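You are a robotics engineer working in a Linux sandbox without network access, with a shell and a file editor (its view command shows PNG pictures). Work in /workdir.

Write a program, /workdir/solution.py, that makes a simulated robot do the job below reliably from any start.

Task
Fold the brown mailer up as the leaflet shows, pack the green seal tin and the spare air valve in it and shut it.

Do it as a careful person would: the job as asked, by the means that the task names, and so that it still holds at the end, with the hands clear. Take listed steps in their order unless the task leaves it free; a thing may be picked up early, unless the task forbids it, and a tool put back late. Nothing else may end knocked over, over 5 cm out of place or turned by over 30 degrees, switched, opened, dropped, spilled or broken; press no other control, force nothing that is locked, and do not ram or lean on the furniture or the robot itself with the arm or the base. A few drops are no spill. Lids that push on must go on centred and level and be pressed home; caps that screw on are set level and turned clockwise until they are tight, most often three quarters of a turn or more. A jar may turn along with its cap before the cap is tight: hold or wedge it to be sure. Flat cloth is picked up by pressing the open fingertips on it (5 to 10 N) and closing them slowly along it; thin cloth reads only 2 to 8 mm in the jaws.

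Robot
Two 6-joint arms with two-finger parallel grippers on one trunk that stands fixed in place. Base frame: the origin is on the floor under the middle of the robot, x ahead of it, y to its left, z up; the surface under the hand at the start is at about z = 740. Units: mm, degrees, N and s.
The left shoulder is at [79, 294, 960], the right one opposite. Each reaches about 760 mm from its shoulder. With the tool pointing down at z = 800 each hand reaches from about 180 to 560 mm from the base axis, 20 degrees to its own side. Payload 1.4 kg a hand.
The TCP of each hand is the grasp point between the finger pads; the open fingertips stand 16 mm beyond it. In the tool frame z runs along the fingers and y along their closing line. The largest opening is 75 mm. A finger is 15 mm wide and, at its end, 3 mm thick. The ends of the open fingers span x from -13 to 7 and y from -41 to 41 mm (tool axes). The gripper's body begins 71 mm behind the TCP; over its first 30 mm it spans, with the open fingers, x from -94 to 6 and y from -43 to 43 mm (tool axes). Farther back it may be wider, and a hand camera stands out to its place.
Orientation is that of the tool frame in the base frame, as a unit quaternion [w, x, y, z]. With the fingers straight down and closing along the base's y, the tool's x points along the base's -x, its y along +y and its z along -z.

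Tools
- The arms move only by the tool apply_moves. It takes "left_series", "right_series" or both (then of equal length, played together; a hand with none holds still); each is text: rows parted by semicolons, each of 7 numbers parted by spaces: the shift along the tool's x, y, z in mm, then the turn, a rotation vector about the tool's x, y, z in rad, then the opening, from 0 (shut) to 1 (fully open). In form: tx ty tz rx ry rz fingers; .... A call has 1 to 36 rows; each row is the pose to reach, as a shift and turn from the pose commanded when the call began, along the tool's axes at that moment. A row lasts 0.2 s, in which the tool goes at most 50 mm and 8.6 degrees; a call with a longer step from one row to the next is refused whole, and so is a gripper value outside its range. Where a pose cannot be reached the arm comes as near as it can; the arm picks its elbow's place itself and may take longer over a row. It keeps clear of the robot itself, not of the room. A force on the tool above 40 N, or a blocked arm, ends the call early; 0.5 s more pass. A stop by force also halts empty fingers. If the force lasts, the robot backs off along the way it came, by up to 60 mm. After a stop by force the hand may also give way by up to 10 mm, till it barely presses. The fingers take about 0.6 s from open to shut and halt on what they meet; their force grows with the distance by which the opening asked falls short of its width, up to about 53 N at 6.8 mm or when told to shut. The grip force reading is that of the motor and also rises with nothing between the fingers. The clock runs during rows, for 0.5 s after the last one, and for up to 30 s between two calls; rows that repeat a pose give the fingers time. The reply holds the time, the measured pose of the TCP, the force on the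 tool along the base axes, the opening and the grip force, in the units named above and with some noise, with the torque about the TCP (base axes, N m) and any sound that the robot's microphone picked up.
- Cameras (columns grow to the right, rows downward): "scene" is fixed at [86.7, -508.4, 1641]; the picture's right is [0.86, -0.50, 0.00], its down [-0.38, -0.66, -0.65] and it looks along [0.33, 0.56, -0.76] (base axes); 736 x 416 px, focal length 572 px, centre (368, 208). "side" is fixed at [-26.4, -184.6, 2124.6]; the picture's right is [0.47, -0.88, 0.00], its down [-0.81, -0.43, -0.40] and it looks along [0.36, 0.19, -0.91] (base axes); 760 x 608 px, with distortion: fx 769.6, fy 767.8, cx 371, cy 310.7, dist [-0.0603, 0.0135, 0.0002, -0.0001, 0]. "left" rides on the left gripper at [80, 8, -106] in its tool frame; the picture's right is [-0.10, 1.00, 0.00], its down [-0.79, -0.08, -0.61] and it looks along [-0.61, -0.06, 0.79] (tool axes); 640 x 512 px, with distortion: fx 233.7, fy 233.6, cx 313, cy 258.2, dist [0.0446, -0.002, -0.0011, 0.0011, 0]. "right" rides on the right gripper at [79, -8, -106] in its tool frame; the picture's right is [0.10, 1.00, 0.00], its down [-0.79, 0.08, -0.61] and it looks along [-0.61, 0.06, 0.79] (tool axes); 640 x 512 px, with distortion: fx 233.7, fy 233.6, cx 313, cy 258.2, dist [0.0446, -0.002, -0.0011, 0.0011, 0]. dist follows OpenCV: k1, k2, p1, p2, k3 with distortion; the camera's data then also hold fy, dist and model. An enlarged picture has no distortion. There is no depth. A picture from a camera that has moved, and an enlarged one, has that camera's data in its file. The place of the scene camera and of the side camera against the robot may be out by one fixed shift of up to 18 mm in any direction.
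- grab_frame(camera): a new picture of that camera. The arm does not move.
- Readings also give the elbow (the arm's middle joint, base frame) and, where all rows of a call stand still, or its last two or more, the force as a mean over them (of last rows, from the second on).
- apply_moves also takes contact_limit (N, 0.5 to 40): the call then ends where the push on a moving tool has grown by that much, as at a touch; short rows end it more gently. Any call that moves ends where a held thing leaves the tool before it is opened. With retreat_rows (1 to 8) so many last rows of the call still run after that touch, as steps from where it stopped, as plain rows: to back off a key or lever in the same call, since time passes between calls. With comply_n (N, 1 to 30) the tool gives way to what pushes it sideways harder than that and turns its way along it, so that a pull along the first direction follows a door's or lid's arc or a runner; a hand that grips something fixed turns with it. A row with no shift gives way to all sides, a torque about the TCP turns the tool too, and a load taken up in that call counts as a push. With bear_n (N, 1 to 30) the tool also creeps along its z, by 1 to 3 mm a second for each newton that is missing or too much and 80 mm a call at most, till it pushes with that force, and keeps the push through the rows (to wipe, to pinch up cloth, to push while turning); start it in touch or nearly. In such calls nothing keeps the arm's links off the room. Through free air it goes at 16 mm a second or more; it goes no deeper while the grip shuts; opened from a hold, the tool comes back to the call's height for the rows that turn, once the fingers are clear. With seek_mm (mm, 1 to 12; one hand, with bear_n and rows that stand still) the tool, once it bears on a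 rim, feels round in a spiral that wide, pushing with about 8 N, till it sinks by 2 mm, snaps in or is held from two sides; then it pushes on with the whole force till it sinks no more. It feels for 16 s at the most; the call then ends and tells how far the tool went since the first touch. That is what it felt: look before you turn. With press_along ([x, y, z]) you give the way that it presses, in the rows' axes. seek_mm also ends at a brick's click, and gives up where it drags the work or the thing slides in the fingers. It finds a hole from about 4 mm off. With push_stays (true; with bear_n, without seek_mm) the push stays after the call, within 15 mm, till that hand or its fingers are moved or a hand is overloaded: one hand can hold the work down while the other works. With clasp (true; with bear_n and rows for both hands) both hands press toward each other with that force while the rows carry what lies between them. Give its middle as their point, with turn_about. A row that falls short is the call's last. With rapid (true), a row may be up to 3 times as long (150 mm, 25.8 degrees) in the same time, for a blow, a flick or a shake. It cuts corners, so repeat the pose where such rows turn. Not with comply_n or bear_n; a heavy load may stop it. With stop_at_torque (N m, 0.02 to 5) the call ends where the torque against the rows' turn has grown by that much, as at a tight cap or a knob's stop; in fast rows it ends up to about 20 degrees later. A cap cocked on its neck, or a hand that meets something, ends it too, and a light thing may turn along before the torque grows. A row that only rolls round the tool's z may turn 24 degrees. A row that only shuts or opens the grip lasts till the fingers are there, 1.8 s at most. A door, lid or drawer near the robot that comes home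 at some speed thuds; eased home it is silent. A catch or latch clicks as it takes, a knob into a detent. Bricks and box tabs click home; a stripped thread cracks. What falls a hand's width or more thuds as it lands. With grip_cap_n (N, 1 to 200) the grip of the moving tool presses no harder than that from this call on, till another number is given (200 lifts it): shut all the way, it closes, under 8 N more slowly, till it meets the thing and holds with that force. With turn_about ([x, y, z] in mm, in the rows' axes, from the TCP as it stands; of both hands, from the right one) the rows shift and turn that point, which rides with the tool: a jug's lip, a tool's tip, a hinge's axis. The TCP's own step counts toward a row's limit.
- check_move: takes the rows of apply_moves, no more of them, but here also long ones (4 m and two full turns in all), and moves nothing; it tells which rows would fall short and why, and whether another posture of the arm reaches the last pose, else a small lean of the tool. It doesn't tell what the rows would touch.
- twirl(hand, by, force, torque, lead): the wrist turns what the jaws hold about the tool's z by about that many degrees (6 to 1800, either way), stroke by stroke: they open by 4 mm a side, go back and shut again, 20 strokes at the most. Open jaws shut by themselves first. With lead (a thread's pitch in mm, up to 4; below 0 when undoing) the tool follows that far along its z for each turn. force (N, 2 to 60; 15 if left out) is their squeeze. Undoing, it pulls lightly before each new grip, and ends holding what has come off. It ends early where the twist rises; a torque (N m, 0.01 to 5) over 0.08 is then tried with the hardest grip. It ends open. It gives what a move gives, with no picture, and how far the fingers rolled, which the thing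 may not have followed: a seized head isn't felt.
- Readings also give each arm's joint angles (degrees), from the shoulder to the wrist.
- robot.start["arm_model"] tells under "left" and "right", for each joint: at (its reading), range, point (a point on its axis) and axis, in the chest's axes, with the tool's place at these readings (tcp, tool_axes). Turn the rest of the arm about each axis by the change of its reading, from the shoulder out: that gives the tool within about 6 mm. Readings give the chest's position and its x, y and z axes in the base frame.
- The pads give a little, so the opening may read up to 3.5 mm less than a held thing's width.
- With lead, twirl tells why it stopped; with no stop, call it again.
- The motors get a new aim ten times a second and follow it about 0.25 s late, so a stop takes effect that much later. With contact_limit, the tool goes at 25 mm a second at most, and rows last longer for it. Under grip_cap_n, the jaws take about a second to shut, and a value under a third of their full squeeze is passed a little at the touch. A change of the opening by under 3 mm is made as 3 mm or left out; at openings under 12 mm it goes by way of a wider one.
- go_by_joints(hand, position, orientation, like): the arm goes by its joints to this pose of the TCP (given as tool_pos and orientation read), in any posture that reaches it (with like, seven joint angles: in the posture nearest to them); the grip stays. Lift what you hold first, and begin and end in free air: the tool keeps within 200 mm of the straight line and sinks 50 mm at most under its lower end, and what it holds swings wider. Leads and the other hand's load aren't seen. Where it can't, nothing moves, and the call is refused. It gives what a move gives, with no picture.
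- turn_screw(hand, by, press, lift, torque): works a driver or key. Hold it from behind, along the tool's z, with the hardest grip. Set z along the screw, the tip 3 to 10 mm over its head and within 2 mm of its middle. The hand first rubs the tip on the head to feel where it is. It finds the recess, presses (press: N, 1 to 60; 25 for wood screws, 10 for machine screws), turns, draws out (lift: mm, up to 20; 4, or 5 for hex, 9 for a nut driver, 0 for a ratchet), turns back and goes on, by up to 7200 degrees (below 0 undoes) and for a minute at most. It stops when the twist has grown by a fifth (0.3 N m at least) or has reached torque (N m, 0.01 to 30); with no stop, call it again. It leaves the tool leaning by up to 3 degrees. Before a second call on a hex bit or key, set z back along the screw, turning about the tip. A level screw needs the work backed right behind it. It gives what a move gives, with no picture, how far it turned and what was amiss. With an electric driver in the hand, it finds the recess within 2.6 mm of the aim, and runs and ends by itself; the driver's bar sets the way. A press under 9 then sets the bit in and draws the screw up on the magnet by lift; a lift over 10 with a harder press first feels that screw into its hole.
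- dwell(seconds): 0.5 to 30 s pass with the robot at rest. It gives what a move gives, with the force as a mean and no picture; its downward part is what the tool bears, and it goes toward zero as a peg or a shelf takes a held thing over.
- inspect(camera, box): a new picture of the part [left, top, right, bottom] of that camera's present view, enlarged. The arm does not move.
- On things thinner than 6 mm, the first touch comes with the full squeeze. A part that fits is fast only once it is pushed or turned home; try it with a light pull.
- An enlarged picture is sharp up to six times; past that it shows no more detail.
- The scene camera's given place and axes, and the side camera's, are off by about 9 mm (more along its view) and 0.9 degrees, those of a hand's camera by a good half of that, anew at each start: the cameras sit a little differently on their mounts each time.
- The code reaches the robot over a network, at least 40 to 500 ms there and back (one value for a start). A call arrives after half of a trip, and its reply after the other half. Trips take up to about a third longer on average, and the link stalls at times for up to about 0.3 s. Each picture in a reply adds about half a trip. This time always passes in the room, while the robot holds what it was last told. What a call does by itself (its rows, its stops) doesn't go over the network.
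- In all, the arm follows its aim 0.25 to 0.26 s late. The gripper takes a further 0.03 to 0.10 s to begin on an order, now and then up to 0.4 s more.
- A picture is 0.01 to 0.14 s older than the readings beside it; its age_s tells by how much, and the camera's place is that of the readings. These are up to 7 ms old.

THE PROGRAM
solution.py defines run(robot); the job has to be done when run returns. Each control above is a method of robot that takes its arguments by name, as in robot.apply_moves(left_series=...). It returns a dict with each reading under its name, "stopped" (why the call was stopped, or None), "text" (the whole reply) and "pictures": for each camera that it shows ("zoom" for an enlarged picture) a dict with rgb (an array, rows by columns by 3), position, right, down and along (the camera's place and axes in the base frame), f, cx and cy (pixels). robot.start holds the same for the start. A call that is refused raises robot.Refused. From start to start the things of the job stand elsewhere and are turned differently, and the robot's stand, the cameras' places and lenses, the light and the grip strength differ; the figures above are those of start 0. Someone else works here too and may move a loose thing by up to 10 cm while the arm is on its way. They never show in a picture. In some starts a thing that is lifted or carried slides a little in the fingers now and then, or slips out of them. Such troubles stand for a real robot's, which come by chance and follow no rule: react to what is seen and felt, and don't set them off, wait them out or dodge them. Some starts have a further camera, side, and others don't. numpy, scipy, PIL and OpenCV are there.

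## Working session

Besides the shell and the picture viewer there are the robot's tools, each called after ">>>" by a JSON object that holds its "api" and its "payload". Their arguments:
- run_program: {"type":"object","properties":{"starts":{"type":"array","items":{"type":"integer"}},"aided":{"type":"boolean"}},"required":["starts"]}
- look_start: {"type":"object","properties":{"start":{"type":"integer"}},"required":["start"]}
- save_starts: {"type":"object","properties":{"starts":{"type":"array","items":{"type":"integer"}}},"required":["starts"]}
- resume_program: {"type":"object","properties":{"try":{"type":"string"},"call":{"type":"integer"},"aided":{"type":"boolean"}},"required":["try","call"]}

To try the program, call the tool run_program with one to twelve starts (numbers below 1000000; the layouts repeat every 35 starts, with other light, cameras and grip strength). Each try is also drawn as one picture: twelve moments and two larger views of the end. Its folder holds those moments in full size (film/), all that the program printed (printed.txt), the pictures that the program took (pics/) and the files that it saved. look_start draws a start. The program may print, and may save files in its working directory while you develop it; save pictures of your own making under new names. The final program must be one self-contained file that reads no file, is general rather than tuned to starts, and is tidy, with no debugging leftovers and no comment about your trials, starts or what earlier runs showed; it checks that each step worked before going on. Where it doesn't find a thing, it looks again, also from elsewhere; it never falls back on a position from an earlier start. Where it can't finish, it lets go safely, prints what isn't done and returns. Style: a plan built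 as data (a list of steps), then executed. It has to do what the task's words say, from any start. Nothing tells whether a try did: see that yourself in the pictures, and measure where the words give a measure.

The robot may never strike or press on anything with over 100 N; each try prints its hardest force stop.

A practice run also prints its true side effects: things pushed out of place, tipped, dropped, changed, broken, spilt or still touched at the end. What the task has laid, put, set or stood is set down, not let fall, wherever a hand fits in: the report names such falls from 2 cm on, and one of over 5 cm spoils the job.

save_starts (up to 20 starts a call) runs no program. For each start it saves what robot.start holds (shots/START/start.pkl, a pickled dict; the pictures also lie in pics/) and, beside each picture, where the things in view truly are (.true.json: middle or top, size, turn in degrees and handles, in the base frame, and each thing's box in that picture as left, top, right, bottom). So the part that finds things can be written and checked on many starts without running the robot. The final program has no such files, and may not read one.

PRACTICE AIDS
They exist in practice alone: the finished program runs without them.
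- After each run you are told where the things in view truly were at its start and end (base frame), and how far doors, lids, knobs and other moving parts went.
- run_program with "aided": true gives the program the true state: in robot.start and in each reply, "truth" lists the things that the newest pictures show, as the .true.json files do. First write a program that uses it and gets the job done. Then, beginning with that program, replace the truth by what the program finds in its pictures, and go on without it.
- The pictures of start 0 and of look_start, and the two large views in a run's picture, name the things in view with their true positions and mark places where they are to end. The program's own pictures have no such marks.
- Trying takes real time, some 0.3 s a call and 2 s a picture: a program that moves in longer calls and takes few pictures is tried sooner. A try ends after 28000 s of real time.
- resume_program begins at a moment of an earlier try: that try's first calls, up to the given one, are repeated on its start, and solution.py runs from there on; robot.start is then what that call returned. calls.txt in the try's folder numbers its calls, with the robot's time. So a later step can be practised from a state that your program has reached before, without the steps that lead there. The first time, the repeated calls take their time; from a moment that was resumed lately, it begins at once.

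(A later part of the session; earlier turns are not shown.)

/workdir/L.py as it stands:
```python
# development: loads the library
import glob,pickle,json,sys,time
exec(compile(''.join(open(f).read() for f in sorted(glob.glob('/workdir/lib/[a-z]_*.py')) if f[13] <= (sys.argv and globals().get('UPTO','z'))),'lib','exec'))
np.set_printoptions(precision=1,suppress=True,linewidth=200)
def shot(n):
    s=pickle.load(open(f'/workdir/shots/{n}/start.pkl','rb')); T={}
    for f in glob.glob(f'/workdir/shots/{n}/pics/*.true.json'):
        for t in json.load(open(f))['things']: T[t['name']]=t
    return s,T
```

```bash
cd /workdir && sed -n 1,345p lib/h_job.py
```

```text
# ---------------------------------------------------------------- the steps
# Each starts with free hands or with the hold that the step before has left, and raises Failed if its check fails.

CARRIER = {TIN: LEFT, VALVE: RIGHT}
GRIP_WIDTH = {TIN: (47, 56), VALVE: (19, 36)}
FULL_GRIP = 200


class Job:
    def __init__(self, robot):
        self.body = Body(robot)
        self.eyes = Eyes(self.body)
        self.move = self.body.move
        self.mailer = self.holder = self.room = None
        self.stations, self.seen = {}, {}
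        self.floor = 0.0

    # ---- looking

    def watch(self, *hands):
        """Brings these hands to where they overlook the mailer."""
        x, y, _ = self.mailer.place
        self.move({hand: lookout(hand, np.clip(x, 400, 460), np.clip(y, -240, 60)) for hand in hands}, step=40, swing=True)

    def locate(self, *loose):
        """Corrects the mailer's place and creases from both hands' pictures."""
        self.follow()
        fitted = fit_mailer([self.eyes.look(hand) for hand in HANDS], self.mailer, loose)
        require(fitted.misfit < 0.12, "the mailer does not look as it should")
        self.mailer.place, self.mailer.angles = fitted.place, fitted.angles
        if self.holder:
            self.attach(self.holder[0])

    def find_blank(self):
        """Finds the flat blank wherever it lies, first from the lookouts, then with the scene camera too."""
        self.watch(*HANDS)
        views = [self.eyes.look(hand) for hand in HANDS]
        for more in ([], ["scene"]):
            maps = [view.from_above(BOARD, 1.0 * view.card - view.table)[0] for view in views + [*map(self.eyes.grab, more)]]
            blank, share = match_blank(sum(maps), np.arange(0, 360, 4))
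            if share > 0.9:
                self.mailer.place = blank.place
                return self.locate()
        raise Failed("the blank is not in view")

    def survey(self):
        """Finds table and blank, and calibrates both arms and their cameras on the blank."""
        body, eyes = self.body, self.eyes
        eyes.sightings = []
        for hand in HANDS:
            body.arms[hand].calibration = np.zeros(len(CALIBRATION_SPREAD))
            body.jump(hand, pointing(vec(320, -220 * SIDE[hand], TABLE + 200), 180, 5))
        self.move({hand: body.aimed(hand).moved(gap=75) for hand in HANDS}, hold=2)
        views = [eyes.look(hand) for hand in HANDS] + [eyes.grab("scene")]
        edge = find_table(views)
        evidence = sum(view.from_above(BOARD, 1.0 * view.card - view.table)[0] for view in views)
        self.mailer, share = match_blank(evidence, np.arange(0, 360, 4))
        require(share > 0.6, "the blank is not in view")
        self.watch(*HANDS)
        for hand in HANDS:
            mounted = False
            for pose in calibration_tour(hand, *self.mailer.place[:2]):
                self.move({hand: pose}, step=40, swing=True, hold=1)
                view = eyes.look(hand)
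                mounted = mounted or eyes.find_mount(hand, view)
                eyes.sight_blank(hand, view, self.mailer)
            self.watch(hand)
        for hand in HANDS:
            view = eyes.look(hand)
            eyes.sight_blank(hand, view, self.mailer)
            misses = [miss for miss, sighting in zip(eyes.miss, eyes.sightings) if sighting[0] == hand]
            require(sum(miss < 3 for miss in misses) >= max(6, len(misses) - 1), "the pictures of the blank disagree")
            views.append(view)
        for name in CARRIER:
            found = [each for each in (find_thing(view, name) for view in views) if each]
            self.seen[name] = min(found, key=lambda each: each[0])[1] if found else None
        self.plan_stations(edge)

    def plan_stations(self, edge):
        for y, height in ((240, 170), (330, 210)):
            self.move({LEFT: pointing(vec(365, y, TABLE + height), 180, 28, 75)}, step=40, swing=True)
            leaflet = find_leaflet(self.eyes.look(LEFT), edge)
            if leaflet:
                self.room = Room(self.body.arms, edge, *leaflet)
                self.stations = {name: self.room.station(name) for name in STATIONS}
                return
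        raise Failed("the leaflet is not in view")

    # ---- holding the mailer

    def attach(self, hand):
        pose = self.body.pose(hand)
        self.holder = hand, self.mailer.local(pose.tip), self.mailer.axes.T @ pose.R

    def follow(self):
        """Takes the mailer's place from the hand that holds it."""
        if self.holder:
            (hand, tip, axes), m = self.holder, self.mailer
            pose = self.body.pose(hand)
            m.place[2] = wrap(heading(pose.R[:, 1]) - heading(axes[:, 1]))
            m.place[:2] = (pose.tip - m.axes @ tip)[:2]

    def stands_at(self, station):
        off = self.mailer.place - self.stations[station]
        return np.linalg.norm(off[:2]) < 20 and abs(wrap(off[2])) < 5

    def carry(self, station, lift=20):
        """Sets the held mailer down where the next step can reach it, and leans on it a little."""
        self.follow()
        (hand, tip, axes), start = self.holder, self.mailer.place
        way = self.stations[station] - start
        way[2] = wrap(way[2])

        def at(part, height, press=0):
            m = Mailer(start + part * way)
            return Pose(m.point(tip) + height * UP, m.axes @ axes, push=(0, 0, -press))

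        self.move({hand: [at(part, lift) for part in (0, 0.25, 0.5, 0.75, 1)] + [at(1, 7), at(1, 0, 9)]}, step=20)
        require(self.body.gap(hand) > 1, "the mailer has slipped")
        self.follow()
        self.watch(OTHER[hand])
        self.locate()

    def bring(self, station):
        """Moves the box by its front wall, unless it stands well where it is."""
        self.watch(*HANDS)
        self.locate()
        if not self.stands_at(station) and self.room.spare(station, self.mailer.place).min() < 25:
            self.hold_front(RIGHT)
            self.carry(station, 10)
            self.release_front(88)
            self.watch(RIGHT)
            self.locate()

    def hold_front(self, hand):
        if self.holder and self.holder[0] == hand:
            return
        self.release_front()
        m = self.mailer
        self.watch(*HANDS)
        self.locate("front", "back")
        angle = min(m.angles["front"], 90)
        self.move({hand: front_grip(m, hand, angle, 50, up=100)}, step=35, swing=True)
        self.move({hand: front_grip(m, hand, angle, 50)}, step=15)
        self.body.settle(hand)
        self.move({hand: front_grip(m, hand, angle, 0)}, hold=2, grip_cap_n=FULL_GRIP)
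        require(1 < self.body.gap(hand) < 5, "the front wall is not in the jaws")
        self.move({hand: front_grip(m, hand, 90, press=9)}, step=10)
        m.angles["front"] = 90
        self.attach(hand)
        self.locate()

    def release_front(self, angle=80):
        if self.holder:
            self.follow()
            (hand, _, _), m, self.holder = self.holder, self.mailer, None
            lean = about(m.axes[:, 0], 90 - angle)
            pose = self.body.pose(hand).turned(m.point(FRONT_CREASE), lean)
            m.angles["front"] = angle
            self.move({hand: pose}, step=10)
            self.move({hand: pose.moved(gap=36)}, hold=1)
            self.move({hand: pose.moved(lean @ UP * 65)}, step=25)

    def hold_side(self, hand, near=False):
        """Takes hold of a locked side wall."""
        if self.holder and self.holder[0] == hand:
            return
        m = self.mailer
        if not near:
            self.watch(*HANDS)
            self.locate()
            self.move({hand: side_grip(m, hand, 100, 30, y=-56)}, step=30, swing=True)
        self.move({hand: side_grip(m, hand, 36, 30)}, step=12, grip_cap_n=FULL_GRIP)
        self.body.settle(hand)
        self.move({hand: side_grip(m, hand, 36)}, hold=3, grip_cap_n=25)
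        require(5 < self.body.gap(hand) < 14, "the side wall is not in the jaws")
        self.move({hand: side_grip(m, hand, 36, press=6)}, step=5)
        self.attach(hand)

    def release_side(self, hand):
        self.follow()
        self.holder, pose = None, self.body.pose(hand)
        self.move({hand: [pose, pose.moved(gap=30)]}, step=10, hold=2, grip_cap_n=FULL_GRIP)
        self.move({hand: pose.moved(self.mailer.axes @ (0, -42, 75))}, step=20)

    def let_go(self):
        """Opens both hands and draws them back along their fingers."""
        self.holder = None
        for hand in HANDS:
            self.body.resync(hand)
            pose = self.body.pose(hand)
            if pose.tip[2] < TABLE + 230:
                self.move({hand: pose.moved(gap=min(75, self.body.gap(hand) + 20))}, hold=2, grip_cap_n=FULL_GRIP)
                self.move({hand: pose.moved(25 * UP - 55 * pose.R[:, 2])}, step=15)

    # ---- the loose things

    def find(self, name):
        """Looks for a thing from above: where it was last seen, then all over its side of the table."""
        hand = CARRIER[name]
        spots = [(self.room.edge + x, -SIDE[hand] * y) for y in (330, 480, 150) for x in (130, 300)]
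        for spot in ([] if self.seen[name] is None else [self.seen[name]]) + spots:
            for _ in range(3):
                toward = heading(self.body.arms[hand].shoulder[:2] - spot)
                poses = [pointing(vec(*spot, TABLE + 110) + level(toward) * (2 * lean - 30), toward, lean, 75)
                         for lean in (5, 10, 0, 15, -5, -10, *range(20, 75, 5))]
                pose = max(poses, key=lambda each: min(self.room.clearance(hand, each), 30))
                self.move({hand: pose}, step=40, swing=True)
                found = find_thing(self.eyes.look(hand), name)
                if not found:
                    break
                close, spot = np.linalg.norm(found[1] - spot) < 50, found[1]
                if close:
                    self.seen[name] = spot
                    return found[1:]
        raise Failed(f"the {name} is not in view")

    def best_grasp(self, name, centre, yaw, leans):
        """The camera's heading and the lean with which the thing can be taken; None if it is out of reach."""
        def spare(grasp):
            return min(self.room.clearance(CARRIER[name], pointing(vec(*centre, TABLE + height), *grasp)) for height in (9, 70))

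        cameras = np.arange(90, 271, 15) if name == TIN else (yaw, yaw + 180)
        grasp = max(((camera, lean) for camera in cameras for lean in leans),
                    key=lambda each: min(spare(each), 35) - abs(each[1] - PACKING_LEAN) / 10 - 2 * cos(each[0]))
        return grasp if spare(grasp) > 12 else None

    def pull_nearer(self, name, centre):
        hand = CARRIER[name]
        way = self.body.arms[hand].shoulder[:2] - centre
        require(np.linalg.norm(way) > 450, f"the {name} is out of reach")
        toward, goal = heading(way), centre + 150 * unit(self.parking(name) - centre)

        def at(place, height, press=0):
            return pointing(vec(*place, TABLE + height), toward, 48, 0, (0, 0, -press))

        self.move({hand: at(centre, 60)}, step=30, swing=True)
        self.body.settle(hand)
        self.move({hand: [at(centre, 24), at(centre, 22, 5), at(goal, 22, 5), at(goal, 24), at(goal, 90)]}, step=10)
        self.seen[name] = goal

    def pick(self, name, leans):
        """Takes a thing off the table; gives the lean of the grasp."""
        hand = CARRIER[name]
        for _ in range(5):
            centre, yaw = self.find(name)
            grasp = self.best_grasp(name, centre, yaw, leans)
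            if grasp is None:
                self.pull_nearer(name, centre)
                continue

            def at(height, gap=None):
                return pointing(vec(*centre, TABLE + height) + 6 * level(grasp[0]), *grasp, gap)

            self.move({hand: at(60, 75)}, step=30, swing=True, grip_cap_n=FULL_GRIP)
            self.body.settle(hand)
            found = find_thing(self.eyes.look(hand), name)
            if found and np.linalg.norm(found[1] - centre) < 15 and (name == TIN or abs(sin(found[2] - yaw)) < 0.25):
                centre = found[1]
                self.move({hand: at(28)}, step=15)
                self.body.settle(hand)
                self.move({hand: at(8)}, step=8)
                self.move({hand: at(8, 0)}, hold=3, grip_cap_n=25)
                self.require_held(name)
                self.move({hand: at(40)}, step=15)
                return grasp[1]
        raise Failed(f"the {name} can't be taken")

    def require_held(self, name):
        low, high = GRIP_WIDTH[name]
        require(low < self.body.gap(CARRIER[name]) < high, f"the {name} is not in the jaws")

    def set_down(self, name, pose):
        """Lowers the held thing from a little above this pose till it stands, and opens."""
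        hand = CARRIER[name]
        self.require_held(name)
        self.move({hand: [pose.moved(3 * UP), pose.moved(push=(0, 0, -1.5))]}, step=8, hold=1)
        self.move({hand: pose.moved(gap=self.body.gap(hand) + 9)}, hold=2, grip_cap_n=FULL_GRIP)

    def lane(self):
        """The limits to the right and left of what the mailer and the low hands sweep over."""
        y = {name: place[1] for name, place in self.stations.items()}
        return (min(y["left ears"] - 270, y["right side"] - 380, y["blank"] - 340, self.pivot()[1] - BLANK_RADIUS - 50),
                max(y["right side"] + 270, y["left side"] + 370))

    def in_the_way(self, place):
        """Whether the mailer would meet a thing here while it is slid, turned and folded."""
        m, (right, left) = self.mailer, self.lane()
        rim, way = m.outline()[0][:, :2], (self.pivot() - m.point(BLANK_MIDDLE))[:2]
        return right < place[1] < left or min(np.linalg.norm(rim + part * way - place, axis=1).min() for part in np.linspace(0, 1, 8)) < 50

    def parking(self, name):
        """A free place beside the lane from which the thing can be packed."""
        hand = CARRIER[name]
        spots = [vec(max(self.room.edge + 70, x), self.lane()[hand == LEFT] - SIDE[hand] * y) for y in range(25, 200, 25) for x in (390, 350)]
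        return max(spots, key=lambda spot: min(self.room.clearance(hand, pointing(vec(*spot, TABLE + 60), 180, PACKING_LEAN)), 30)
                   - 100 * self.in_the_way(spot + (0, 15 * SIDE[hand])))

    def clear(self, name):
        """Puts a thing aside, unless it lies out of the way and within reach."""
        hand = CARRIER[name]
        centre, yaw = self.find(name)
        if self.in_the_way(centre) or self.best_grasp(name, centre, yaw, [PACKING_LEAN]) is None:
            spot = self.parking(name)
            lean = self.pick(name, range(-14, 50, 10))
            pose = pointing(vec(*spot, TABLE + 8) + 6 * level(180), 180, lean)
            self.move({hand: pose.moved(32 * UP)}, step=20)
            self.set_down(name, pose)
            self.move({hand: pose.moved(70 * UP)}, step=20)
            self.seen[name] = spot
            require(not self.in_the_way(self.find(name)[0]), f"the {name} is still in the way")
        self.watch(hand)

    def pack(self, name, x):
        hand, m = CARRIER[name], self.mailer
        self.bring("wings")
        self.pick(name, [PACKING_LEAN])

        def at(y, height):
            return packer(m, hand, x, y, height)

        self.move({hand: at(-30, 40).moved(m.axes @ (SIDE[hand] * 150, 0, 0))}, step=20)
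        self.move({hand: [at(-30, 90).moved(m.axes @ (SIDE[hand] * 130, 0, 0)), at(-30, 92)]}, step=20)
        self.require_held(name)
        self.locate()
        self.move({hand: at(-12, 88)}, step=10)
        self.body.settle(hand)
        self.set_down(name, at(-11, 11))
        self.move({hand: [at(-12, 50), at(-45, 120)]}, step=15)

    # ---- folding

    def pivot(self):
        """Where the blank's middle can lie while it turns clear of the leaflet."""
        middle = Mailer(self.stations["blank"]).point(BLANK_MIDDLE)
        while self.room.leaflet_gap(middle[None])[0] < BLANK_RADIUS + 15:
            middle[1] -= 10
        return middle

    def slider(self, hand, start, end):
        """The most upright fingers that reach both ends of a stroke; None if none do."""
        toward = heading(self.body.arms[hand].shoulder - (start + end) / 2)
        for lean in (0, 4, 8, 12, 16):
            axes = frame(-level(toward) * sin(lean) - UP * cos(lean), level(180 + 10 * SIDE[hand]))
            if all(self.room.clearance(hand, Pose(point + height * UP, axes)) > 10 for point in (start, end) for height in (0, 30)):
```

```bash
cd /workdir && sed -n 346,665p lib/h_job.py
```

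```text
                return axes

    def stroke_blank(self, shift, angle):
        """Presses both fingertips on the blank and slides it; where only one reaches, that one draws it along."""
        middle, parts = self.mailer.point(BLANK_MIDDLE), np.linspace(0, 1, 9)
        tracks = {hand: [middle + part * shift + 95 * level((part - 0.5) * angle - 90 * SIDE[hand]) for part in parts] for hand in HANDS}
        axes = {hand: self.slider(hand, track[0], track[-1]) for hand, track in tracks.items()}
        if any(each is None for each in axes.values()):
            track = [middle + 80 * unit(shift) + part * shift for part in parts]
            hand = LEFT if track[4][1] > 0 else RIGHT
            tracks, axes = {hand: track}, {hand: self.slider(hand, track[0], track[-1])}
            require(axes[hand] is not None, "the blank is out of reach")

        def at(hand, point, height, push=(0, 0, 0)):
            return Pose(point + height * UP, axes[hand], 0, push=push)

        self.move({hand: at(hand, track[0], 30) for hand, track in tracks.items()}, step=35, swing=True)
        self.move({hand: [at(hand, track[0], 12), at(hand, track[0], 4, -8 * UP)]
                   + [at(hand, b, 4, 6 * unit(b - a) - 8 * UP) for a, b in zip(track, track[1:])] + [at(hand, track[-1], 4, -4 * UP)]
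                   for hand, track in tracks.items()}, step=7)
        self.move({hand: at(hand, track[-1], 35) for hand, track in tracks.items()}, step=15)

    def turn_blank(self):
        """Slides and turns the blank till it lies before the robot with its lid to the right."""
        m, goal = self.mailer, Mailer(self.stations["blank"])
        for _ in range(14):
            self.find_blank()
            rest = wrap(goal.place[2] - m.place[2])
            shift = (self.pivot() if abs(rest) > 25 else goal.point(BLANK_MIDDLE)) - m.point(BLANK_MIDDLE)
            if np.linalg.norm(shift) < 20 and abs(rest) < 6:
                return
            if shift[1] < -60:
                shift[0] = min(shift[0], 0)
            distance = np.linalg.norm(shift)
            self.stroke_blank(shift * min(1.1, 130 / distance), np.clip(1.15 * rest, -66, 66) if distance < 60 else 0)
        raise Failed("the blank does not follow the fingers")

    def raise_back(self):
        """Pins the back wall and turns the rest of the blank up about its crease."""
        m, body = self.mailer, self.body
        m.tipped = True
        self.watch(*HANDS)
        self.locate("back")
        self.move({LEFT: lifter(m, -119, 60 + 165 * sin(m.angles["back"])), RIGHT: back_pin(m, 50)}, step=40, swing=True)
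        self.move({RIGHT: [back_pin(m, 14), back_pin(m, 3, 4)]}, step=6)
        self.move({RIGHT: back_pin(m, 3, 16)}, step=3)
        for _ in range(10):
            self.locate("back")
            if m.angles["back"] < 2.5:
                self.pry_front_edge()
            elif self.scoop_front_edge():
                break
        else:
            raise Failed("the blank's front edge does not come up")

        def sweep(angle, force=3):
            return lifter_on_arc(m, angle, np.interp(angle, (90, 135), (85, 66)),
                                 np.interp(angle, (60, 90, 135), (52, 35, 8)), along=force, lean=15)

        self.move({LEFT: [lifter_on_arc(m, 45, 105, 55, along=2, lean=15), lifter_on_arc(m, 65, 88, 52, along=2, lean=15)]}, step=12)
        self.move({LEFT: [sweep(angle) for angle in np.linspace(90, 133, 4)]}, step=15)
        body.wait(10)
        self.move({LEFT: [sweep(angle, 0) for angle in np.linspace(130, 70, 4)] + [lifter(m, -100, 120, 20)]}, step=20)
        self.move({LEFT: lifter(m, -180, 150, 10), RIGHT: [back_pin(m, 25), back_pin(m, 130, y=150, lean=25)]}, step=25)
        m.angles["back"] = 82
        self.watch(*HANDS)
        self.locate("back")
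        require(m.angles["back"] > 55, "the base does not stay up")

    def pry_front_edge(self):
        """Lifts the front edge by the fingertip's friction, so that it stays a little off the table."""
        m = self.mailer
        self.move({LEFT: [lifter(m, -119, 10), lifter(m, -119, -2, press=2)]}, step=6)
        floor = m.local(self.body.pose(LEFT).tip)[2]
        self.move({LEFT: [lifter(m, -113, floor - 2, inward=3, press=4), lifter(m, -113, floor - 3, inward=8, press=6)]}, step=3)
        self.move({LEFT: lifter_on_arc(m, 2, radial=8, floor=floor)}, step=3)
        self.move({LEFT: [lifter_on_arc(m, angle, pitch=pitch, radial=force, floor=floor)
                          for angle, pitch, force in ((10, 3, 8), (20, 14, 7.5), (32, 26, 7))]}, step=6)
        self.move({LEFT: [lifter_on_arc(m, 16, pitch=10, radial=4, floor=floor), lifter_on_arc(m, 12, 182, floor=floor)]}, step=12)
        self.floor = floor

    def scoop_front_edge(self):
        m, floor = self.mailer, self.floor
        self.move({LEFT: [lifter(m, -121, 8), lifter(m, -119, floor + 1.5)]}, step=8)
        self.move({LEFT: [lifter(m, -110, floor + 1.5, 0, 4), lifter_on_arc(m, 6, 163, 10, 4, floor=floor),
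                          lifter_on_arc(m, 14, 156, 30, 3, floor=floor)]}, step=5)
        self.move({LEFT: lifter_on_arc(m, 28, 135, 48, along=2, lean=10, floor=floor)}, step=12)
        m.angles["back"] = 25
        self.locate("back")
        if m.angles["back"] < 18:
            self.move({LEFT: lifter_on_arc(m, 20, 190, 10)}, step=15)
        return m.angles["back"] >= 18

    def raise_front(self):
        """Takes the front wall, brings the base down under it and creases it."""
        m, hand = self.mailer, RIGHT
        self.watch(*HANDS)
        self.locate("back")

        def grip(angle, tipped=0, **more):
            return front_grip(m, hand, angle, x=42, lean=24, tipped=tipped, **more)

        tipped = m.angles["back"]
        self.move({hand: grip(tipped, tipped, gap=50, up=100)}, step=25, swing=True)
        self.move({hand: grip(tipped, tipped, gap=50)}, step=20)
        self.body.settle(hand)
        self.move({hand: grip(tipped, tipped, gap=0)}, hold=3, grip_cap_n=FULL_GRIP)
        require(1 < self.body.gap(hand) < 5, "the front wall is not in the jaws")
        self.move({hand: [grip(90 - 4 * part, tipped * part) for part in np.linspace(1, 0, 7)[1:]]}, step=15)
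        m.tipped = False
        self.move({hand: [grip(angle, press=4) for angle in (100, 112, 124, 138)]}, step=10)
        self.body.wait(8)
        self.move({hand: [grip(angle, press=2) for angle in (120, 100)] + [grip(90, press=6)]}, step=15)
        m.angles.update(front=90, back=60)
        self.locate("back")
        self.attach(hand)
        self.carry("left ears", 30)

    def fold_ears(self, hand, station):
        m = self.mailer
        self.hold_front(OTHER[hand])
        if not self.stands_at(station):
            self.carry(station)

        def front(angle, radius=37, height=36, force=0):
            return ear_pusher(m, hand, -1, angle, np.interp(angle, (0, 90), (12, 0)), 0, radius, height, force)

        def back_from_behind(angle):
            forward = np.interp(angle, (0, 60), (10, 25))
            return ear_pusher(m, hand, 1, angle, forward, -95, 22 + 6 * sin(angle), 22 + 10 * sin(angle), 3.5)

        def back(angle, radius=31, force=0):
            return ear_pusher(m, hand, 1, angle, np.interp(angle, (20, 90), (38, 21)), 9, radius, 28, force)

        self.move({hand: front(-25, height=90)}, step=35, swing=True)
        self.move({hand: [front(-25)] + [front(angle, force=2) for angle in range(0, 141, 20)]}, step=12)
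        self.body.wait(4)
        self.move({hand: [front(120), front(90), front(55), front(55, 70, 70)]}, step=20)
        m.angles[hand + " front ear"] = 80
        self.follow()
        self.move({hand: [leaning(m, hand, (x, y, 22), 48, 10, -90) for x, y in ((185, 20), (170, 92), (112, 92))]}, step=20)
        self.move({hand: [back_from_behind(angle) for angle in range(0, 91, 18)]}, step=12)
        self.follow()
        self.move({hand: [leaning(m, hand, (165, 15, 40), 48, 30, -95), leaning(m, hand, (150, 48, 30), 48, 38, 5)]
                   + [back(angle, force=2.5) for angle in range(25, 146, 20)]}, step=12)
        self.body.wait(3)
        self.move({hand: [back(120, 37), back(90, 37), leaning(m, hand, (150, 10, 60), 48, 25, 10)]}, step=20)
        m.angles.update({hand + " back ear": 80, "back": 72})
        self.watch(hand)
        self.locate("back", hand + " front ear", hand + " back ear")
        require(min(m.angles[hand + " front ear"], m.angles[hand + " back ear"]) > 55, "an ear stands out")

    def raise_side(self, hand, tilt):
        """Lifts the box off the table to get under the side flap, raises it and lays the inner wall level."""
        m, other = self.mailer, OTHER[hand]
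        self.follow()
        held = self.body.aimed(other)
        self.move({hand: straddle(m, hand, 250, 70, 52), other: held.moved(45 * UP)}, step=30, swing=True)
        self.move({hand: [straddle(m, hand, 240, 14, 52), straddle(m, hand, 183, 13, 52)]}, step=12)
        leaned = held.turned(m.point(FRONT_CREASE), about(m.axes[:, 0], tilt), push=held.push)
        self.move({hand: side_raiser(m, hand, 15, 52, 0, 1), other: leaned}, step=8)
        self.move({hand: [side_raiser(m, hand, *row) for row in ((30, 52, 0), (50, 52, 10), (70, 50, 25), (88, 48, 40))]}, step=10)
        self.move({other: held}, step=3)
        self.follow()
        self.move({hand: [side_roller(m, hand, *row) for row in ((20, 46, 40), (45, 42, 42), (70, 32, 44), (95, 24, 44))]}, step=7)
        m.angles.update({hand + " outer": 88, hand + " top": 82, hand + " inner": 12, hand + " front ear": 89, hand + " back ear": 89})
        self.locate(hand + " inner")
        require(m.angles[hand + " outer"] > 70, "the side wall is not up")

    def roll_side(self, hand):
        """Rolls the inner wall down, squeezes it against the outer one and strokes it down till its tab clicks."""
        m, clicks = self.mailer, self.body.clicks

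        def grip(height, gap=0, press=0):
            return side_grip(m, hand, height, gap, press, 26, -6)

        self.move({hand: [side_roller(m, hand, 112, 20, 42), side_roller(m, hand, 135, 14, 35, 2)]}, step=5)
        self.move({hand: [side_roller(m, hand, 160, 6, 22, 1), grip(28, 22)]}, step=3.5)
        for _ in range(3):
            self.move({hand: grip(28)}, step=3, hold=3, grip_cap_n=FULL_GRIP)
            self.move({hand: grip(28)}, step=3, hold=3, grip_cap_n=12)
            for height, press in ((26, 10), (24, 18)):
                if self.body.clicks == clicks:
                    self.move({hand: grip(height, press=press)}, step=2, hold=1)
            if self.body.clicks > clicks:
                self.move({hand: grip(30, 30)}, step=5, hold=2, grip_cap_n=FULL_GRIP)
                m.angles.update({hand + " outer": 90, hand + " top": 87, hand + " inner": 93, "front": 88, "back": 90})
                return
            self.move({hand: grip(28, 20)}, step=3, hold=2, grip_cap_n=FULL_GRIP)
        raise Failed("the side wall's tab has not clicked")

    def lock_first_side(self, hand):
        m, other = self.mailer, OTHER[hand]
        self.hold_front(other)
        self.raise_side(hand, 10)
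        self.release_front(88)
        self.move({other: rails(m, other, 0, 100, 75, x=120)}, step=30, swing=True)
        self.locate("back")
        self.move({other: rails(m, other, 0, 70, 75)}, step=10)
        self.body.settle(other)
        for row in ((0, 62, 75, 6), (-2, 60, 60, 10), (1, 57, 45, 12), (4, 53, 28, 15)):
            self.move({other: rails(m, other, *row)}, step=2, hold=1)
        m.angles.update(front=85, back=90)
        self.locate("back")
        self.roll_side(hand)
        self.hold_side(hand, near=True)
        self.move({other: [rails(m, other, 4, 53, 28), rails(m, other, -4, 66, 28, x=112), rails(m, other, -20, 100, 28, x=160)]}, step=10)
        self.watch(other)
        self.locate()

    def lock_second_side(self, hand):
        other = OTHER[hand]
        self.hold_side(other)
        self.carry("left side")
        self.raise_side(hand, 0)
        self.roll_side(hand)
        self.move({hand: self.body.aimed(hand).moved(self.mailer.axes @ (0, -42, 75))}, step=20)
        self.watch(hand)
        self.locate()
        self.carry("wings")
        self.release_side(other)

    def hold_lid(self, hand):
        """Pinches lid and flap together at their crease, and leans on the box through them."""
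        m = self.mailer
        self.bring("wings")
        self.locate("lid")
        self.move({hand: lid_grip(m, hand, 0, 50, 100, 45, 36)}, step=30, swing=True)
        self.move({hand: lid_grip(m, hand, 0, -8, 55, 35, 36)}, step=15)
        self.body.settle(hand)
        self.move({hand: lid_grip(m, hand, 0, -8, 55, 35, 0)}, hold=3, grip_cap_n=FULL_GRIP)
        require(1 < self.body.gap(hand) < 5, "the lid is not in the jaws")
        self.move({hand: lid_grip(m, hand, 0, -8, 55, 35, press=7)}, step=5)
        self.attach(hand)

    def fold_wing(self, hand):
        m, other = self.mailer, OTHER[hand]
        self.hold_lid(other)
        self.move({hand: wing_pusher(m, hand, 0, 90, 20)}, step=30, swing=True)
        self.follow()
        self.move({hand: wing_pusher(m, hand, 0, behind=20)}, step=15)
        self.move({hand: [wing_pusher(m, hand, angle, force=3) for angle in range(0, 161, 20)]}, step=10)
        self.body.wait(5)
        self.move({hand: [wing_pusher(m, hand, angle) for angle in (130, 100, 70)] + [wing_pusher(m, hand, 50, 80)]}, step=15)
        self.follow()
        self.holder = None
        self.move({other: lid_grip(m, other, 0, -8, 55, 35)}, step=5)
        self.move({other: lid_grip(m, other, 0, -8, 55, 35, 30)}, hold=2)
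        self.move({other: [lid_grip(m, other, 0, 50, 100, 45), lid_grip(m, other, 0, 40, 170, 45)]}, step=25)
        m.angles[hand + " wing"] = 90
        self.watch(*HANDS)
        self.locate(hand + " wing")
        require(m.angles[hand + " wing"] > 84, "the wing springs back too far")

    def fold_flap(self, hand):
        m = self.mailer
        self.bring("flap")
        self.locate("lid", "flap")

        def grip(angle, gap=None, press=0, up=24, x=30):
            return lid_grip(m, hand, angle, up, x, 30, gap, press)

        start = max(m.angles["flap"], 0)
        self.move({hand: grip(start, 36, up=65, x=70)}, step=30, swing=True)
        self.move({hand: grip(start, 36)}, step=15)
        self.body.settle(hand)
        self.move({hand: grip(start, 0)}, hold=3, grip_cap_n=FULL_GRIP)
        require(1 < self.body.gap(hand) < 5, "the flap is not in the jaws")
        self.move({hand: [grip(angle, press=8) for angle in np.linspace(start, 80, 5)]}, step=10)
        self.body.wait(3)
        self.move({hand: [grip(65, press=4), grip(50, press=2)]}, step=10)
        self.move({hand: grip(50, 24)}, hold=2)
        self.move({hand: grip(50, up=80, x=62)}, step=20)
        m.angles["flap"] = 46
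        self.watch(hand)
        self.locate("lid", "flap")
        require(m.angles["flap"] > 30, "the flap springs back too far")

    def tuck_flap(self, hand):
        """Wedges lid and flap in the jaws, and swings them down till the flap is behind the front wall."""
        m, body = self.mailer, self.body
        self.watch(*HANDS)
        self.locate("lid", "flap")
        lid, flap = m.angles["lid"], m.angles["flap"]
        self.move({hand: roof_grip(m, hand, lid, flap, 44, above=25)}, step=25, swing=True)
        self.move({hand: roof_grip(m, hand, lid, flap, 44, above=4)}, step=10)
        body.settle(hand)
        self.move({hand: [roof_grip(m, hand, max(lid, row[0]), *row[1:], press=4)
                          for row in ((2, 68, 46), (4, 88, 48), (8, 105, 44), (14, 120))]}, step=6)
        self.move({hand: body.aimed(hand).moved(gap=body.gap(hand) - 4, push=(0, 0, -4))}, hold=2)
        m.angles.update(lid=26, flap=120)
        self.locate("lid", "flap")
        pose, hinge = body.pose(hand), m.point(LID_CREASE)
        self.move({hand: [pose.turned(hinge, about(m.axes[:, 0], angle - m.angles["lid"]), push=(0, 0, -3))
                          for angle in np.linspace(m.angles["lid"], 72, 7)[1:]]}, step=6)
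        self.move({hand: body.pose(hand).moved(gap=60)}, hold=2)
        self.move({hand: body.aimed(hand).moved(55 * UP)}, step=15)
        m.angles.update(lid=72, flap=102)
        self.watch(hand)
        self.locate("lid", "flap")
        require(m.angles["lid"] > 60 and m.angles["flap"] > 90, "the flap is not behind the front wall")

    def press_lid(self, hand):
        m = self.mailer
        self.watch(*HANDS)
        self.locate("lid")

        def at(height, press=0):
            return m.tool(hand, (0, -25, height), (-0.4, 0.2, -1), (1, -1, 0), 0, (0, 0, -press))

        self.move({hand: at(125)}, step=25, swing=True)
        self.move({hand: [at(68, 2), at(64, 5)]}, step=6, hold=2)
        self.move({hand: at(130)}, step=15)
        m.angles.update(lid=90, flap=89)
        self.watch(hand)
        self.body.wait(3)
        self.locate("lid")
        require(m.angles["lid"] > 86, "the lid does not stay shut")
```

```bash
cd /workdir && cat lib/dev.py dry.py
```

```text
# ---------------------------------------------------------------- development only
import pickle, base64, inspect, time, traceback
np.set_printoptions(precision=1, suppress=True, linewidth=200)
TN = {'front wall': 'front', 'back wall': 'back', 'tuck flap': 'flap', 'green seal tin': 'tin', 'spare air valve': 'valve'}
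def short(n):
    n = n.replace('brown mailer ', '')
    return TN.get(n, n.replace(' wall top', ' top').replace(' lid wing', ' wing').replace(' wall', ''))
def abbr(n): return ''.join(w[0] for w in n.split()).upper() if ' ' in n else n
class Spy:
    """wraps the robot: counts calls, keeps the truth, says when rows fall short"""
    def __init__(s, robot, calls=0):
        s.r = robot; s.start = robot.start; s.Refused = robot.Refused; s.truth = {}; s.when = {}; s.calls = calls; s.grabs = 0; s.clock = 0; s.keep(robot.start)
    def keep(s, r):
        for t in r.get('truth') or []: s.truth[short(t['name'])] = t; s.when[short(t['name'])] = s.calls
        s.clock = r.get('clock', s.clock)
        return r
    def __getattr__(s, name):
        def call(**kw):
            s.calls += 1; s.grabs += name == 'grab_frame'
            r = s.keep(getattr(s.r, name)(**kw))
            if r.get('stopped'): log('   STOP', caller(), r['stopped'][:110])
            if name == 'apply_moves' and 'short' in r['text']: log('   SHORT', caller(), [l for l in r['text'].split('\n') if 'short' in l][0][:160])
            for l in r.get('text', '').split('\n'):
                if 'heard' in l.lower(): log('   HEAR', caller(), l[:100])
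            return r
        return call
    def fresh(s, n): return s.when.get(n, -99) >= s.calls - 2
    def angles(s): return {n: t['now'] for n, t in s.truth.items() if n in PANELS and s.fresh(n)}
    def place(s, tipped):
        if tipped:
            t = s.truth['back']; yaw = heading(t['axis']); return vec(*(vec(*t['pivot']) - 51.5 * level(yaw + 90))[:2], yaw)
        t = s.truth['brown mailer']; return vec(*t['centre'][:2], t['yaw'])
SPY = None; LOG = []; RECORDS = []
def log(*a):
    LOG.append(f'{SPY.calls:4d} {SPY.clock:4.0f} ' + ' '.join(str(x) for x in a)); open('log.txt', 'w').write('\n'.join(LOG) + '\n')
def caller():
    f = inspect.currentframe().f_back
    while f:
        if isinstance(f.f_locals.get('self'), Job) and f.f_code.co_name not in ('locate', 'watch'): return f'{f.f_code.co_name}:{f.f_lineno}'
        f = f.f_back
_rows = Body.rows
def rows_checked(self, paths, step, swing):
    rows = _rows(self, paths, step, swing)
    for h, row in rows.items():
        Q = np.array([q for q, *_ in row]); sl = np.minimum(Q - JOINT_LOW, JOINT_HIGH - Q)
        if sl.min() < 0: log('   LIMIT', caller(), h, 'joint', sl.min(0).argmin() + 1, Q[sl.min(1).argmin()])
    return rows
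Body.rows = rows_checked
_look = Eyes.look
def look_noted(self, hand):
    v = _look(self, hand); v.call, v.hand = SPY.grabs, hand; return v
Eyes.look = look_noted
_fit = fit_mailer
def fit_mailer(views, guess, loose, *more):
    rec = dict(where=caller(), views=[(v.call, v.hand, v.place, v.q) for v in views], guess=flat(guess), loose=loose, more=more, holder=JOB.holder)
    import copy; rec = copy.deepcopy(rec); RECORDS.append(rec); t0 = time.process_time()
    if SPY.truth: rec.update(place=SPY.place(guess.tipped), angles=SPY.angles(), tilt=SPY.truth['brown mailer']['tilt'], z=SPY.truth['brown mailer']['centre'][2])
    pickle.dump(RECORDS, open('locates.pkl', 'wb'))
    try: m = _fit(views, guess, loose, *more)
    except Failed as e:
        if not (SPY.truth and CRUTCH): raise
        log('   FITFAIL', e); m = Mailer(guess.place, guess.angles, guess.tipped); m.misfit = 9
    if not SPY.truth:
        log(' loc', rec['where'], m.place, ' '.join(f'{abbr(n)}={m.angles[n]:.0f}' for n in loose), f'mis {m.misfit:.2f}'); return m
    d = m.place - rec['place']; d[2] = wrap(d[2]); A = rec['angles']
    bad = np.linalg.norm(d[:2]) > 8 or abs(d[2]) > 4 or any(abs(m.angles[n] - A[n]) > 8 for n in loose if n in A) or m.misfit > 0.12
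    log(' loc', rec['where'], rec['place'].round().astype(int), 'err', d, ' '.join(f'{abbr(n)}={a:.0f}' + (f'({m.angles[n] - a:+.0f})' if n in loose or abs(m.angles[n] - a) > 8 else '') for n, a in A.items() if n in loose or abs(a) > 3),
        f'tilt {rec["tilt"]}' if rec['tilt'] > 2 and not guess.tipped else '', f'mis {m.misfit:.2f} {time.process_time() - t0:.1f}s', 'BAD' if bad else '')
    if CRUTCH and bad or CRUTCH > 1:
        m.place = rec['place'].copy(); m.angles.update(A); m.misfit = 0
    return m
_find = Job.find
def find_noted(self, name):
    r = _find(self, name)
    if name in SPY.truth: t = SPY.truth[name]; log(' find', name, t['centre'][:2], 'err', r[0] - t['centre'][:2], f"{wrap(2 * (r[1] - t['yaw'])) / 2:.0f}" if name == VALVE else '')
    else: log(' find', name, r[0], round(r[1]))
    return r
Job.find = find_noted
def flat(o):
    if isinstance(o, (Job, Body, Arm, Eyes, Mailer, Pose, Room)): return ('obj', type(o).__name__, {k: flat(v) for k, v in o.__dict__.items() if k not in ('robot', 'move') and not (k == 'arms' and isinstance(o, Room)) and not (k == 'body' and isinstance(o, Eyes))})
    if isinstance(o, dict): return {k: flat(v) for k, v in o.items() if k not in ('pictures', 'truth')}
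    return o
def unflat(o):
    if isinstance(o, tuple) and len(o) == 3 and isinstance(o[0], str) and o[0] == 'obj':
        c = globals()[o[1]]; x = c.__new__(c); x.__dict__.update({k: unflat(v) for k, v in o[2].items()}); return x
    if isinstance(o, dict): return {k: unflat(v) for k, v in o.items()}
    return o
def checkpoint(name):
    pickle.dump((SPY.calls, flat(JOB)), open(f'ck_{name}.pkl', 'wb'))
def begin(robot):
    global SPY, JOB
    if STATE:
        calls, state = pickle.loads(base64.b64decode(STATE)); SPY = Spy(robot, calls); JOB = unflat(state)
        for o, fresh in ((JOB, Job(SPY)),):
            for k, v in fresh.__dict__.items(): o.__dict__.setdefault(k, v)
            for h in HANDS:
                for k, v in fresh.body.arms[h].__dict__.items(): o.body.arms[h].__dict__.setdefault(k, v)
            for k, v in fresh.body.__dict__.items(): o.body.__dict__.setdefault(k, v)
        JOB.body.robot = SPY; JOB.eyes.body = JOB.body; JOB.move = JOB.body.move
        if JOB.room: JOB.room.arms = JOB.body.arms; JOB.stations = {n: JOB.room.station(n) for n in STATIONS}
    else:
        SPY = Spy(robot); JOB = Job(SPY)
    return JOB
_print = print
def print(*a):
    _print(*a); log('PRINT', *a)
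def run(robot):
    job = begin(robot)
    for number, step in list(enumerate(PLAN))[FIRST:LAST]:
        checkpoint(number); log(f'== {number} {step.name}')
        try: ok = carry_out(step, job, robot.Refused)
        except Exception: print(traceback.format_exc()[-700:]); return
        if not ok: print('NOT DONE', number, step.name); return
        if number == 0: log(' miss', job.eyes.miss, 'room', job.room.edge, job.room.corner, heading(job.room.leaflet_axes[:, 1]) - 90, [p.round().astype(int).tolist() for p in job.stations.values()], 'blank', job.mailer.place, SPY.place(False) if SPY.truth else '', job.seen, [SPY.truth.get('leaflet', {}).get(k) for k in ('centre', 'yaw')])
    checkpoint(min(LAST, len(PLAN))); print('DONE', f'{SPY.clock:.0f}s')
# development: plays the plan kinematically and reports tight clearances.  usage: dry.py first last layouts...
exec(open('/workdir/L.py').read())
import inspect
from clear import cloud, cKDTree
import os; ONLY=os.environ.get('ONLY','').split()
first,last=int(sys.argv[1]),int(sys.argv[2])
SRC=''.join(open(f).read() for f in sorted(glob.glob('/workdir/lib/[a-z]_*.py'))).split('\n')
def require(c,t): pass
def panel_cloud(name):
    o=np.array(PANELS[name][3],np.float32); g=np.stack(np.meshgrid(np.arange(o[:,0].min(),o[:,0].max()+.1,3),np.arange(o[:,1].min(),o[:,1].max()+.1,3)),-1).reshape(-1,2)
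    g=g[[cv2.pointPolygonTest(o,(float(a),float(b)),False)>=0 for a,b in g]]; g=np.r_[g,o,RIMS[name][0,:,:2]]
    return np.c_[g,np.zeros(len(g))]
TREE={n:cKDTree(panel_cloud(n)) for n in PANELS}
def frames(m):
    F={None:(m.axes,m.point((0,0,1.5)))}; angles={**m.angles,'base':m.angles['back']*m.tipped}
    for name,(parent,hinge,axis,_) in PANELS.items():
        (R,p),hinge,fold=F[parent],vec(*hinge,0),about((*axis,0),angles[name]); F[name]=R@fold,p+R@(hinge-fold@hinge)
    return F
def panel_gap(P,only=None):
    best=(1e9,None,0)
    for name,(R,p) in frames(J.mailer).items():
        if name is None or (only and name not in only): continue
        d=TREE[name].query((P-p)@R,distance_upper_bound=30)[0]-1.5; i=d.argmin()
        if d[i]<best[0]: best=(d[i],name,i)
    return best
def leaf_gap(P): return Room(None,0,*ROOMS[n][1:]).leaflet_gap(P).min()
def setreply(b,h):
    arm=b.arms[h]; p,R=arm.forward(arm.aim); x,y,z,w=Rotation.from_matrix(R).as_quat()
    b.reply[h+'_tool_pos']=p; b.reply[h+'_orientation']=[w,x,y,z]; b.reply[h+'_finger_gap']=75*arm.opening; b.reply['stopped']=None
def flatcloud(arm,q,opening):
    c=cloud(arm,*arm.true_pose(q),5*round(15*opening)); return np.concatenate(list(c.values())),np.concatenate([[k]*len(v) for k,v in c.items()])
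def where():
    return [f for f in inspect.stack() if isinstance(f.frame.f_locals.get('self'),Job) and f.filename=='lib']
def play(self,sent,options):
    n=len(next(iter(sent.values()))); worst={}; M=J.mailer; fr=where(); fn=fr[0].function
    def note(k,v,lim,txt):
        if v<lim and v<worst.get(k,(1e9,))[0]: worst[k]=(v,txt)
    still={h:flatcloud(a,a.aim,a.opening) for h,a in self.arms.items() if h not in sent}
    for i in sorted(set(range(n-1,-1,-2))):
        C=dict(still)
        for h,row in sent.items():
            _,op,q,lead,push=row[i]; C[h]=P,K=flatcloud(self.arms[h],q,op)
            sl=np.minimum(q-JOINT_LOW,JOINT_HIGH-q); note(h[0]+'J',sl.min(),3,f'J{sl.argmin()+1} row {i}/{n}')
            m=K!='finger'; j=P[m,2].argmin(); note(h[0]+'table',P[m,2][j]-TABLE,12,K[m][j]); note(h[0]+'tipz',P[~m,2].min()-TABLE,-3,'')
            low=(P[:,2]<930)&(K!='fore')
            if low.any(): note(h[0]+'trunk',P[low,0].min()-150,15,'')
            note(h[0]+'leaf',leaf_gap(P),25,'')
            if M is None or (J.holder and J.holder[0]==h) or fn in ('carry',): continue
            if SWING[0]:
                d,name,j=panel_gap(P); note(h[0]+'swing',d,12,f'{K[j]}-{name} row {i}/{n}')
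            elif i==n-1:
                d,name,j=panel_gap(P[m]); note(h[0]+'panel',d,6,f'{K[m][j]}-{name}')
            if M.angles['back']>45 and M.angles['lid']<10 and not M.tipped and fn not in ('hold_lid','fold_wing','fold_flap','tuck_flap'):
                d,name,j=panel_gap(P,('lid','flap','left wing','right wing')); note(h[0]+'lid',d,8,f'{K[j]}-{name} row {i}/{n}')
        d,j=cKDTree(C['left'][0]).query(C['right'][0],distance_upper_bound=60); k=d.argmin()
        if d[k]<60: note('hands',d[k],25,f"{C['left'][1][j[k]]}-{C['right'][1][k]} row {i}/{n}")
    for h,row in sent.items():
        arm=self.arms[h]; arm.command,arm.opening,arm.aim,arm.lead,arm.push=row[-1]; setreply(self,h)
    ROWS[0]+=n+3; L=fr[0].frame.f_locals
    if fn=='stroke_blank' and '35) for' in SRC[fr[0].lineno-1] and not SWING[0]:
        mid=L['middle']+.9*L['shift']; M.place[2]=wrap(M.place[2]+.85*L['angle']*(len(sent)==2)); M.place[:2]=(mid-M.axes@BLANK_MIDDLE)[:2]
    if fn=='pry_front_edge': M.angles['back']=5
    if fn=='roll_side' and 'press' in L: self.clicks+=1
    if ONLY: worst={k:v for k,v in worst.items() if any(o in k for o in ONLY)}
    if worst: print('  ',STEP[0],'<'.join(f'{f.function}:{f.lineno}' for f in fr[:2]),'; '.join(f'{k} {v:.0f} {t}' for k,(v,t) in worst.items()))
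Body.play=play; _move=Body.move; SWING=[0]; STEP=[0]
def move(self,paths,step=25,swing=False,hold=0,**o): SWING[0]=swing; _move(self,paths,step,swing,hold,**o)
Body.move=move
def jump(self,h,pose):
    arm=self.arms[h]; arm.aim=arm.motors(pose.p,pose.R); setreply(self,h); self.resync(h)
Body.jump=jump; Body.wait=lambda s,t: ROWS.__setitem__(0,ROWS[0]+5*t)
class V:
    card=table=0
    def from_above(s,*a): return [0]
Eyes.look=Eyes.grab=lambda s,h:V(); Eyes.find_mount=Eyes.sight_blank=lambda *a:True; Eyes.miss=[]
def locate(self,*loose):
    self.follow()
    if self.holder: self.attach(self.holder[0])
Job.locate=locate
def match_blank(e,y): return (J.mailer or Mailer([*T['brown mailer']['centre'][:2],T['brown mailer']['yaw']])),1
real_table=find_table
def find_table(v): return EDGE
ROOMS=pickle.load(open('/workdir/rooms.pkl','rb'))
for n,v in {2:(500,126,5),8:(435,130,-9),11:(489,229,15),18:(538,102,-1),12:(557,233,3),20:(473,226,9),21:(552,233,6),34:(491,192,0),0:(602,177,14),22:(660,330,0),23:(504,220,-6),29:(620,130,0),32:(680,240,0),25:(660,268,-3),26:(620,130,15),4:(480,230,0)}.items(): ROOMS[n]=(0,vec(*v[:2],TABLE),v[2])
def find_leaflet(v,e): return ROOMS[n][1:]
ITEM={}
def find_thing(v,name):
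    fr=where()[0]
    if fr.function=='find' and J.seen.get(name) is not None: ITEM[name]=J.seen[name],(ITEM[name][1] if np.linalg.norm(J.seen[name]-ITEM[name][0])<1 else 0)
    return (0,*ITEM[name])
class Fake: Refused=Failed
_np_sort=np.sort
for n in map(int,sys.argv[3:]):
    s,T=shot(n); Fake.start=s; ROWS=[0]; LEAF=T.get('leaflet'); EDGE=_edge=None
    EDGE=real_table([View(s['pictures'][c]) for c in ('scene','left','right')])
    for name,k in ((TIN,'green seal tin'),(VALVE,'spare air valve')): ITEM[name]=(vec(*T[k]['centre'][:2]),T[k]['yaw']) if k in T else (vec(400,-450),0)
    print('layout',n,'edge',EDGE,ITEM,ROOMS[n][1:])
    J=Job(Fake); J.body.reply=dict(s); J.eyes.sightings=[]
    for i,st in enumerate(PLAN[:last]):
        STEP[0]=i
        if i<first: 
            import io,contextlib
            with contextlib.redirect_stdout(io.StringIO()): st.action(J,*st.arguments)
        else: st.action(J,*st.arguments)
    print('   time',round(ROWS[0]*0.2))
```

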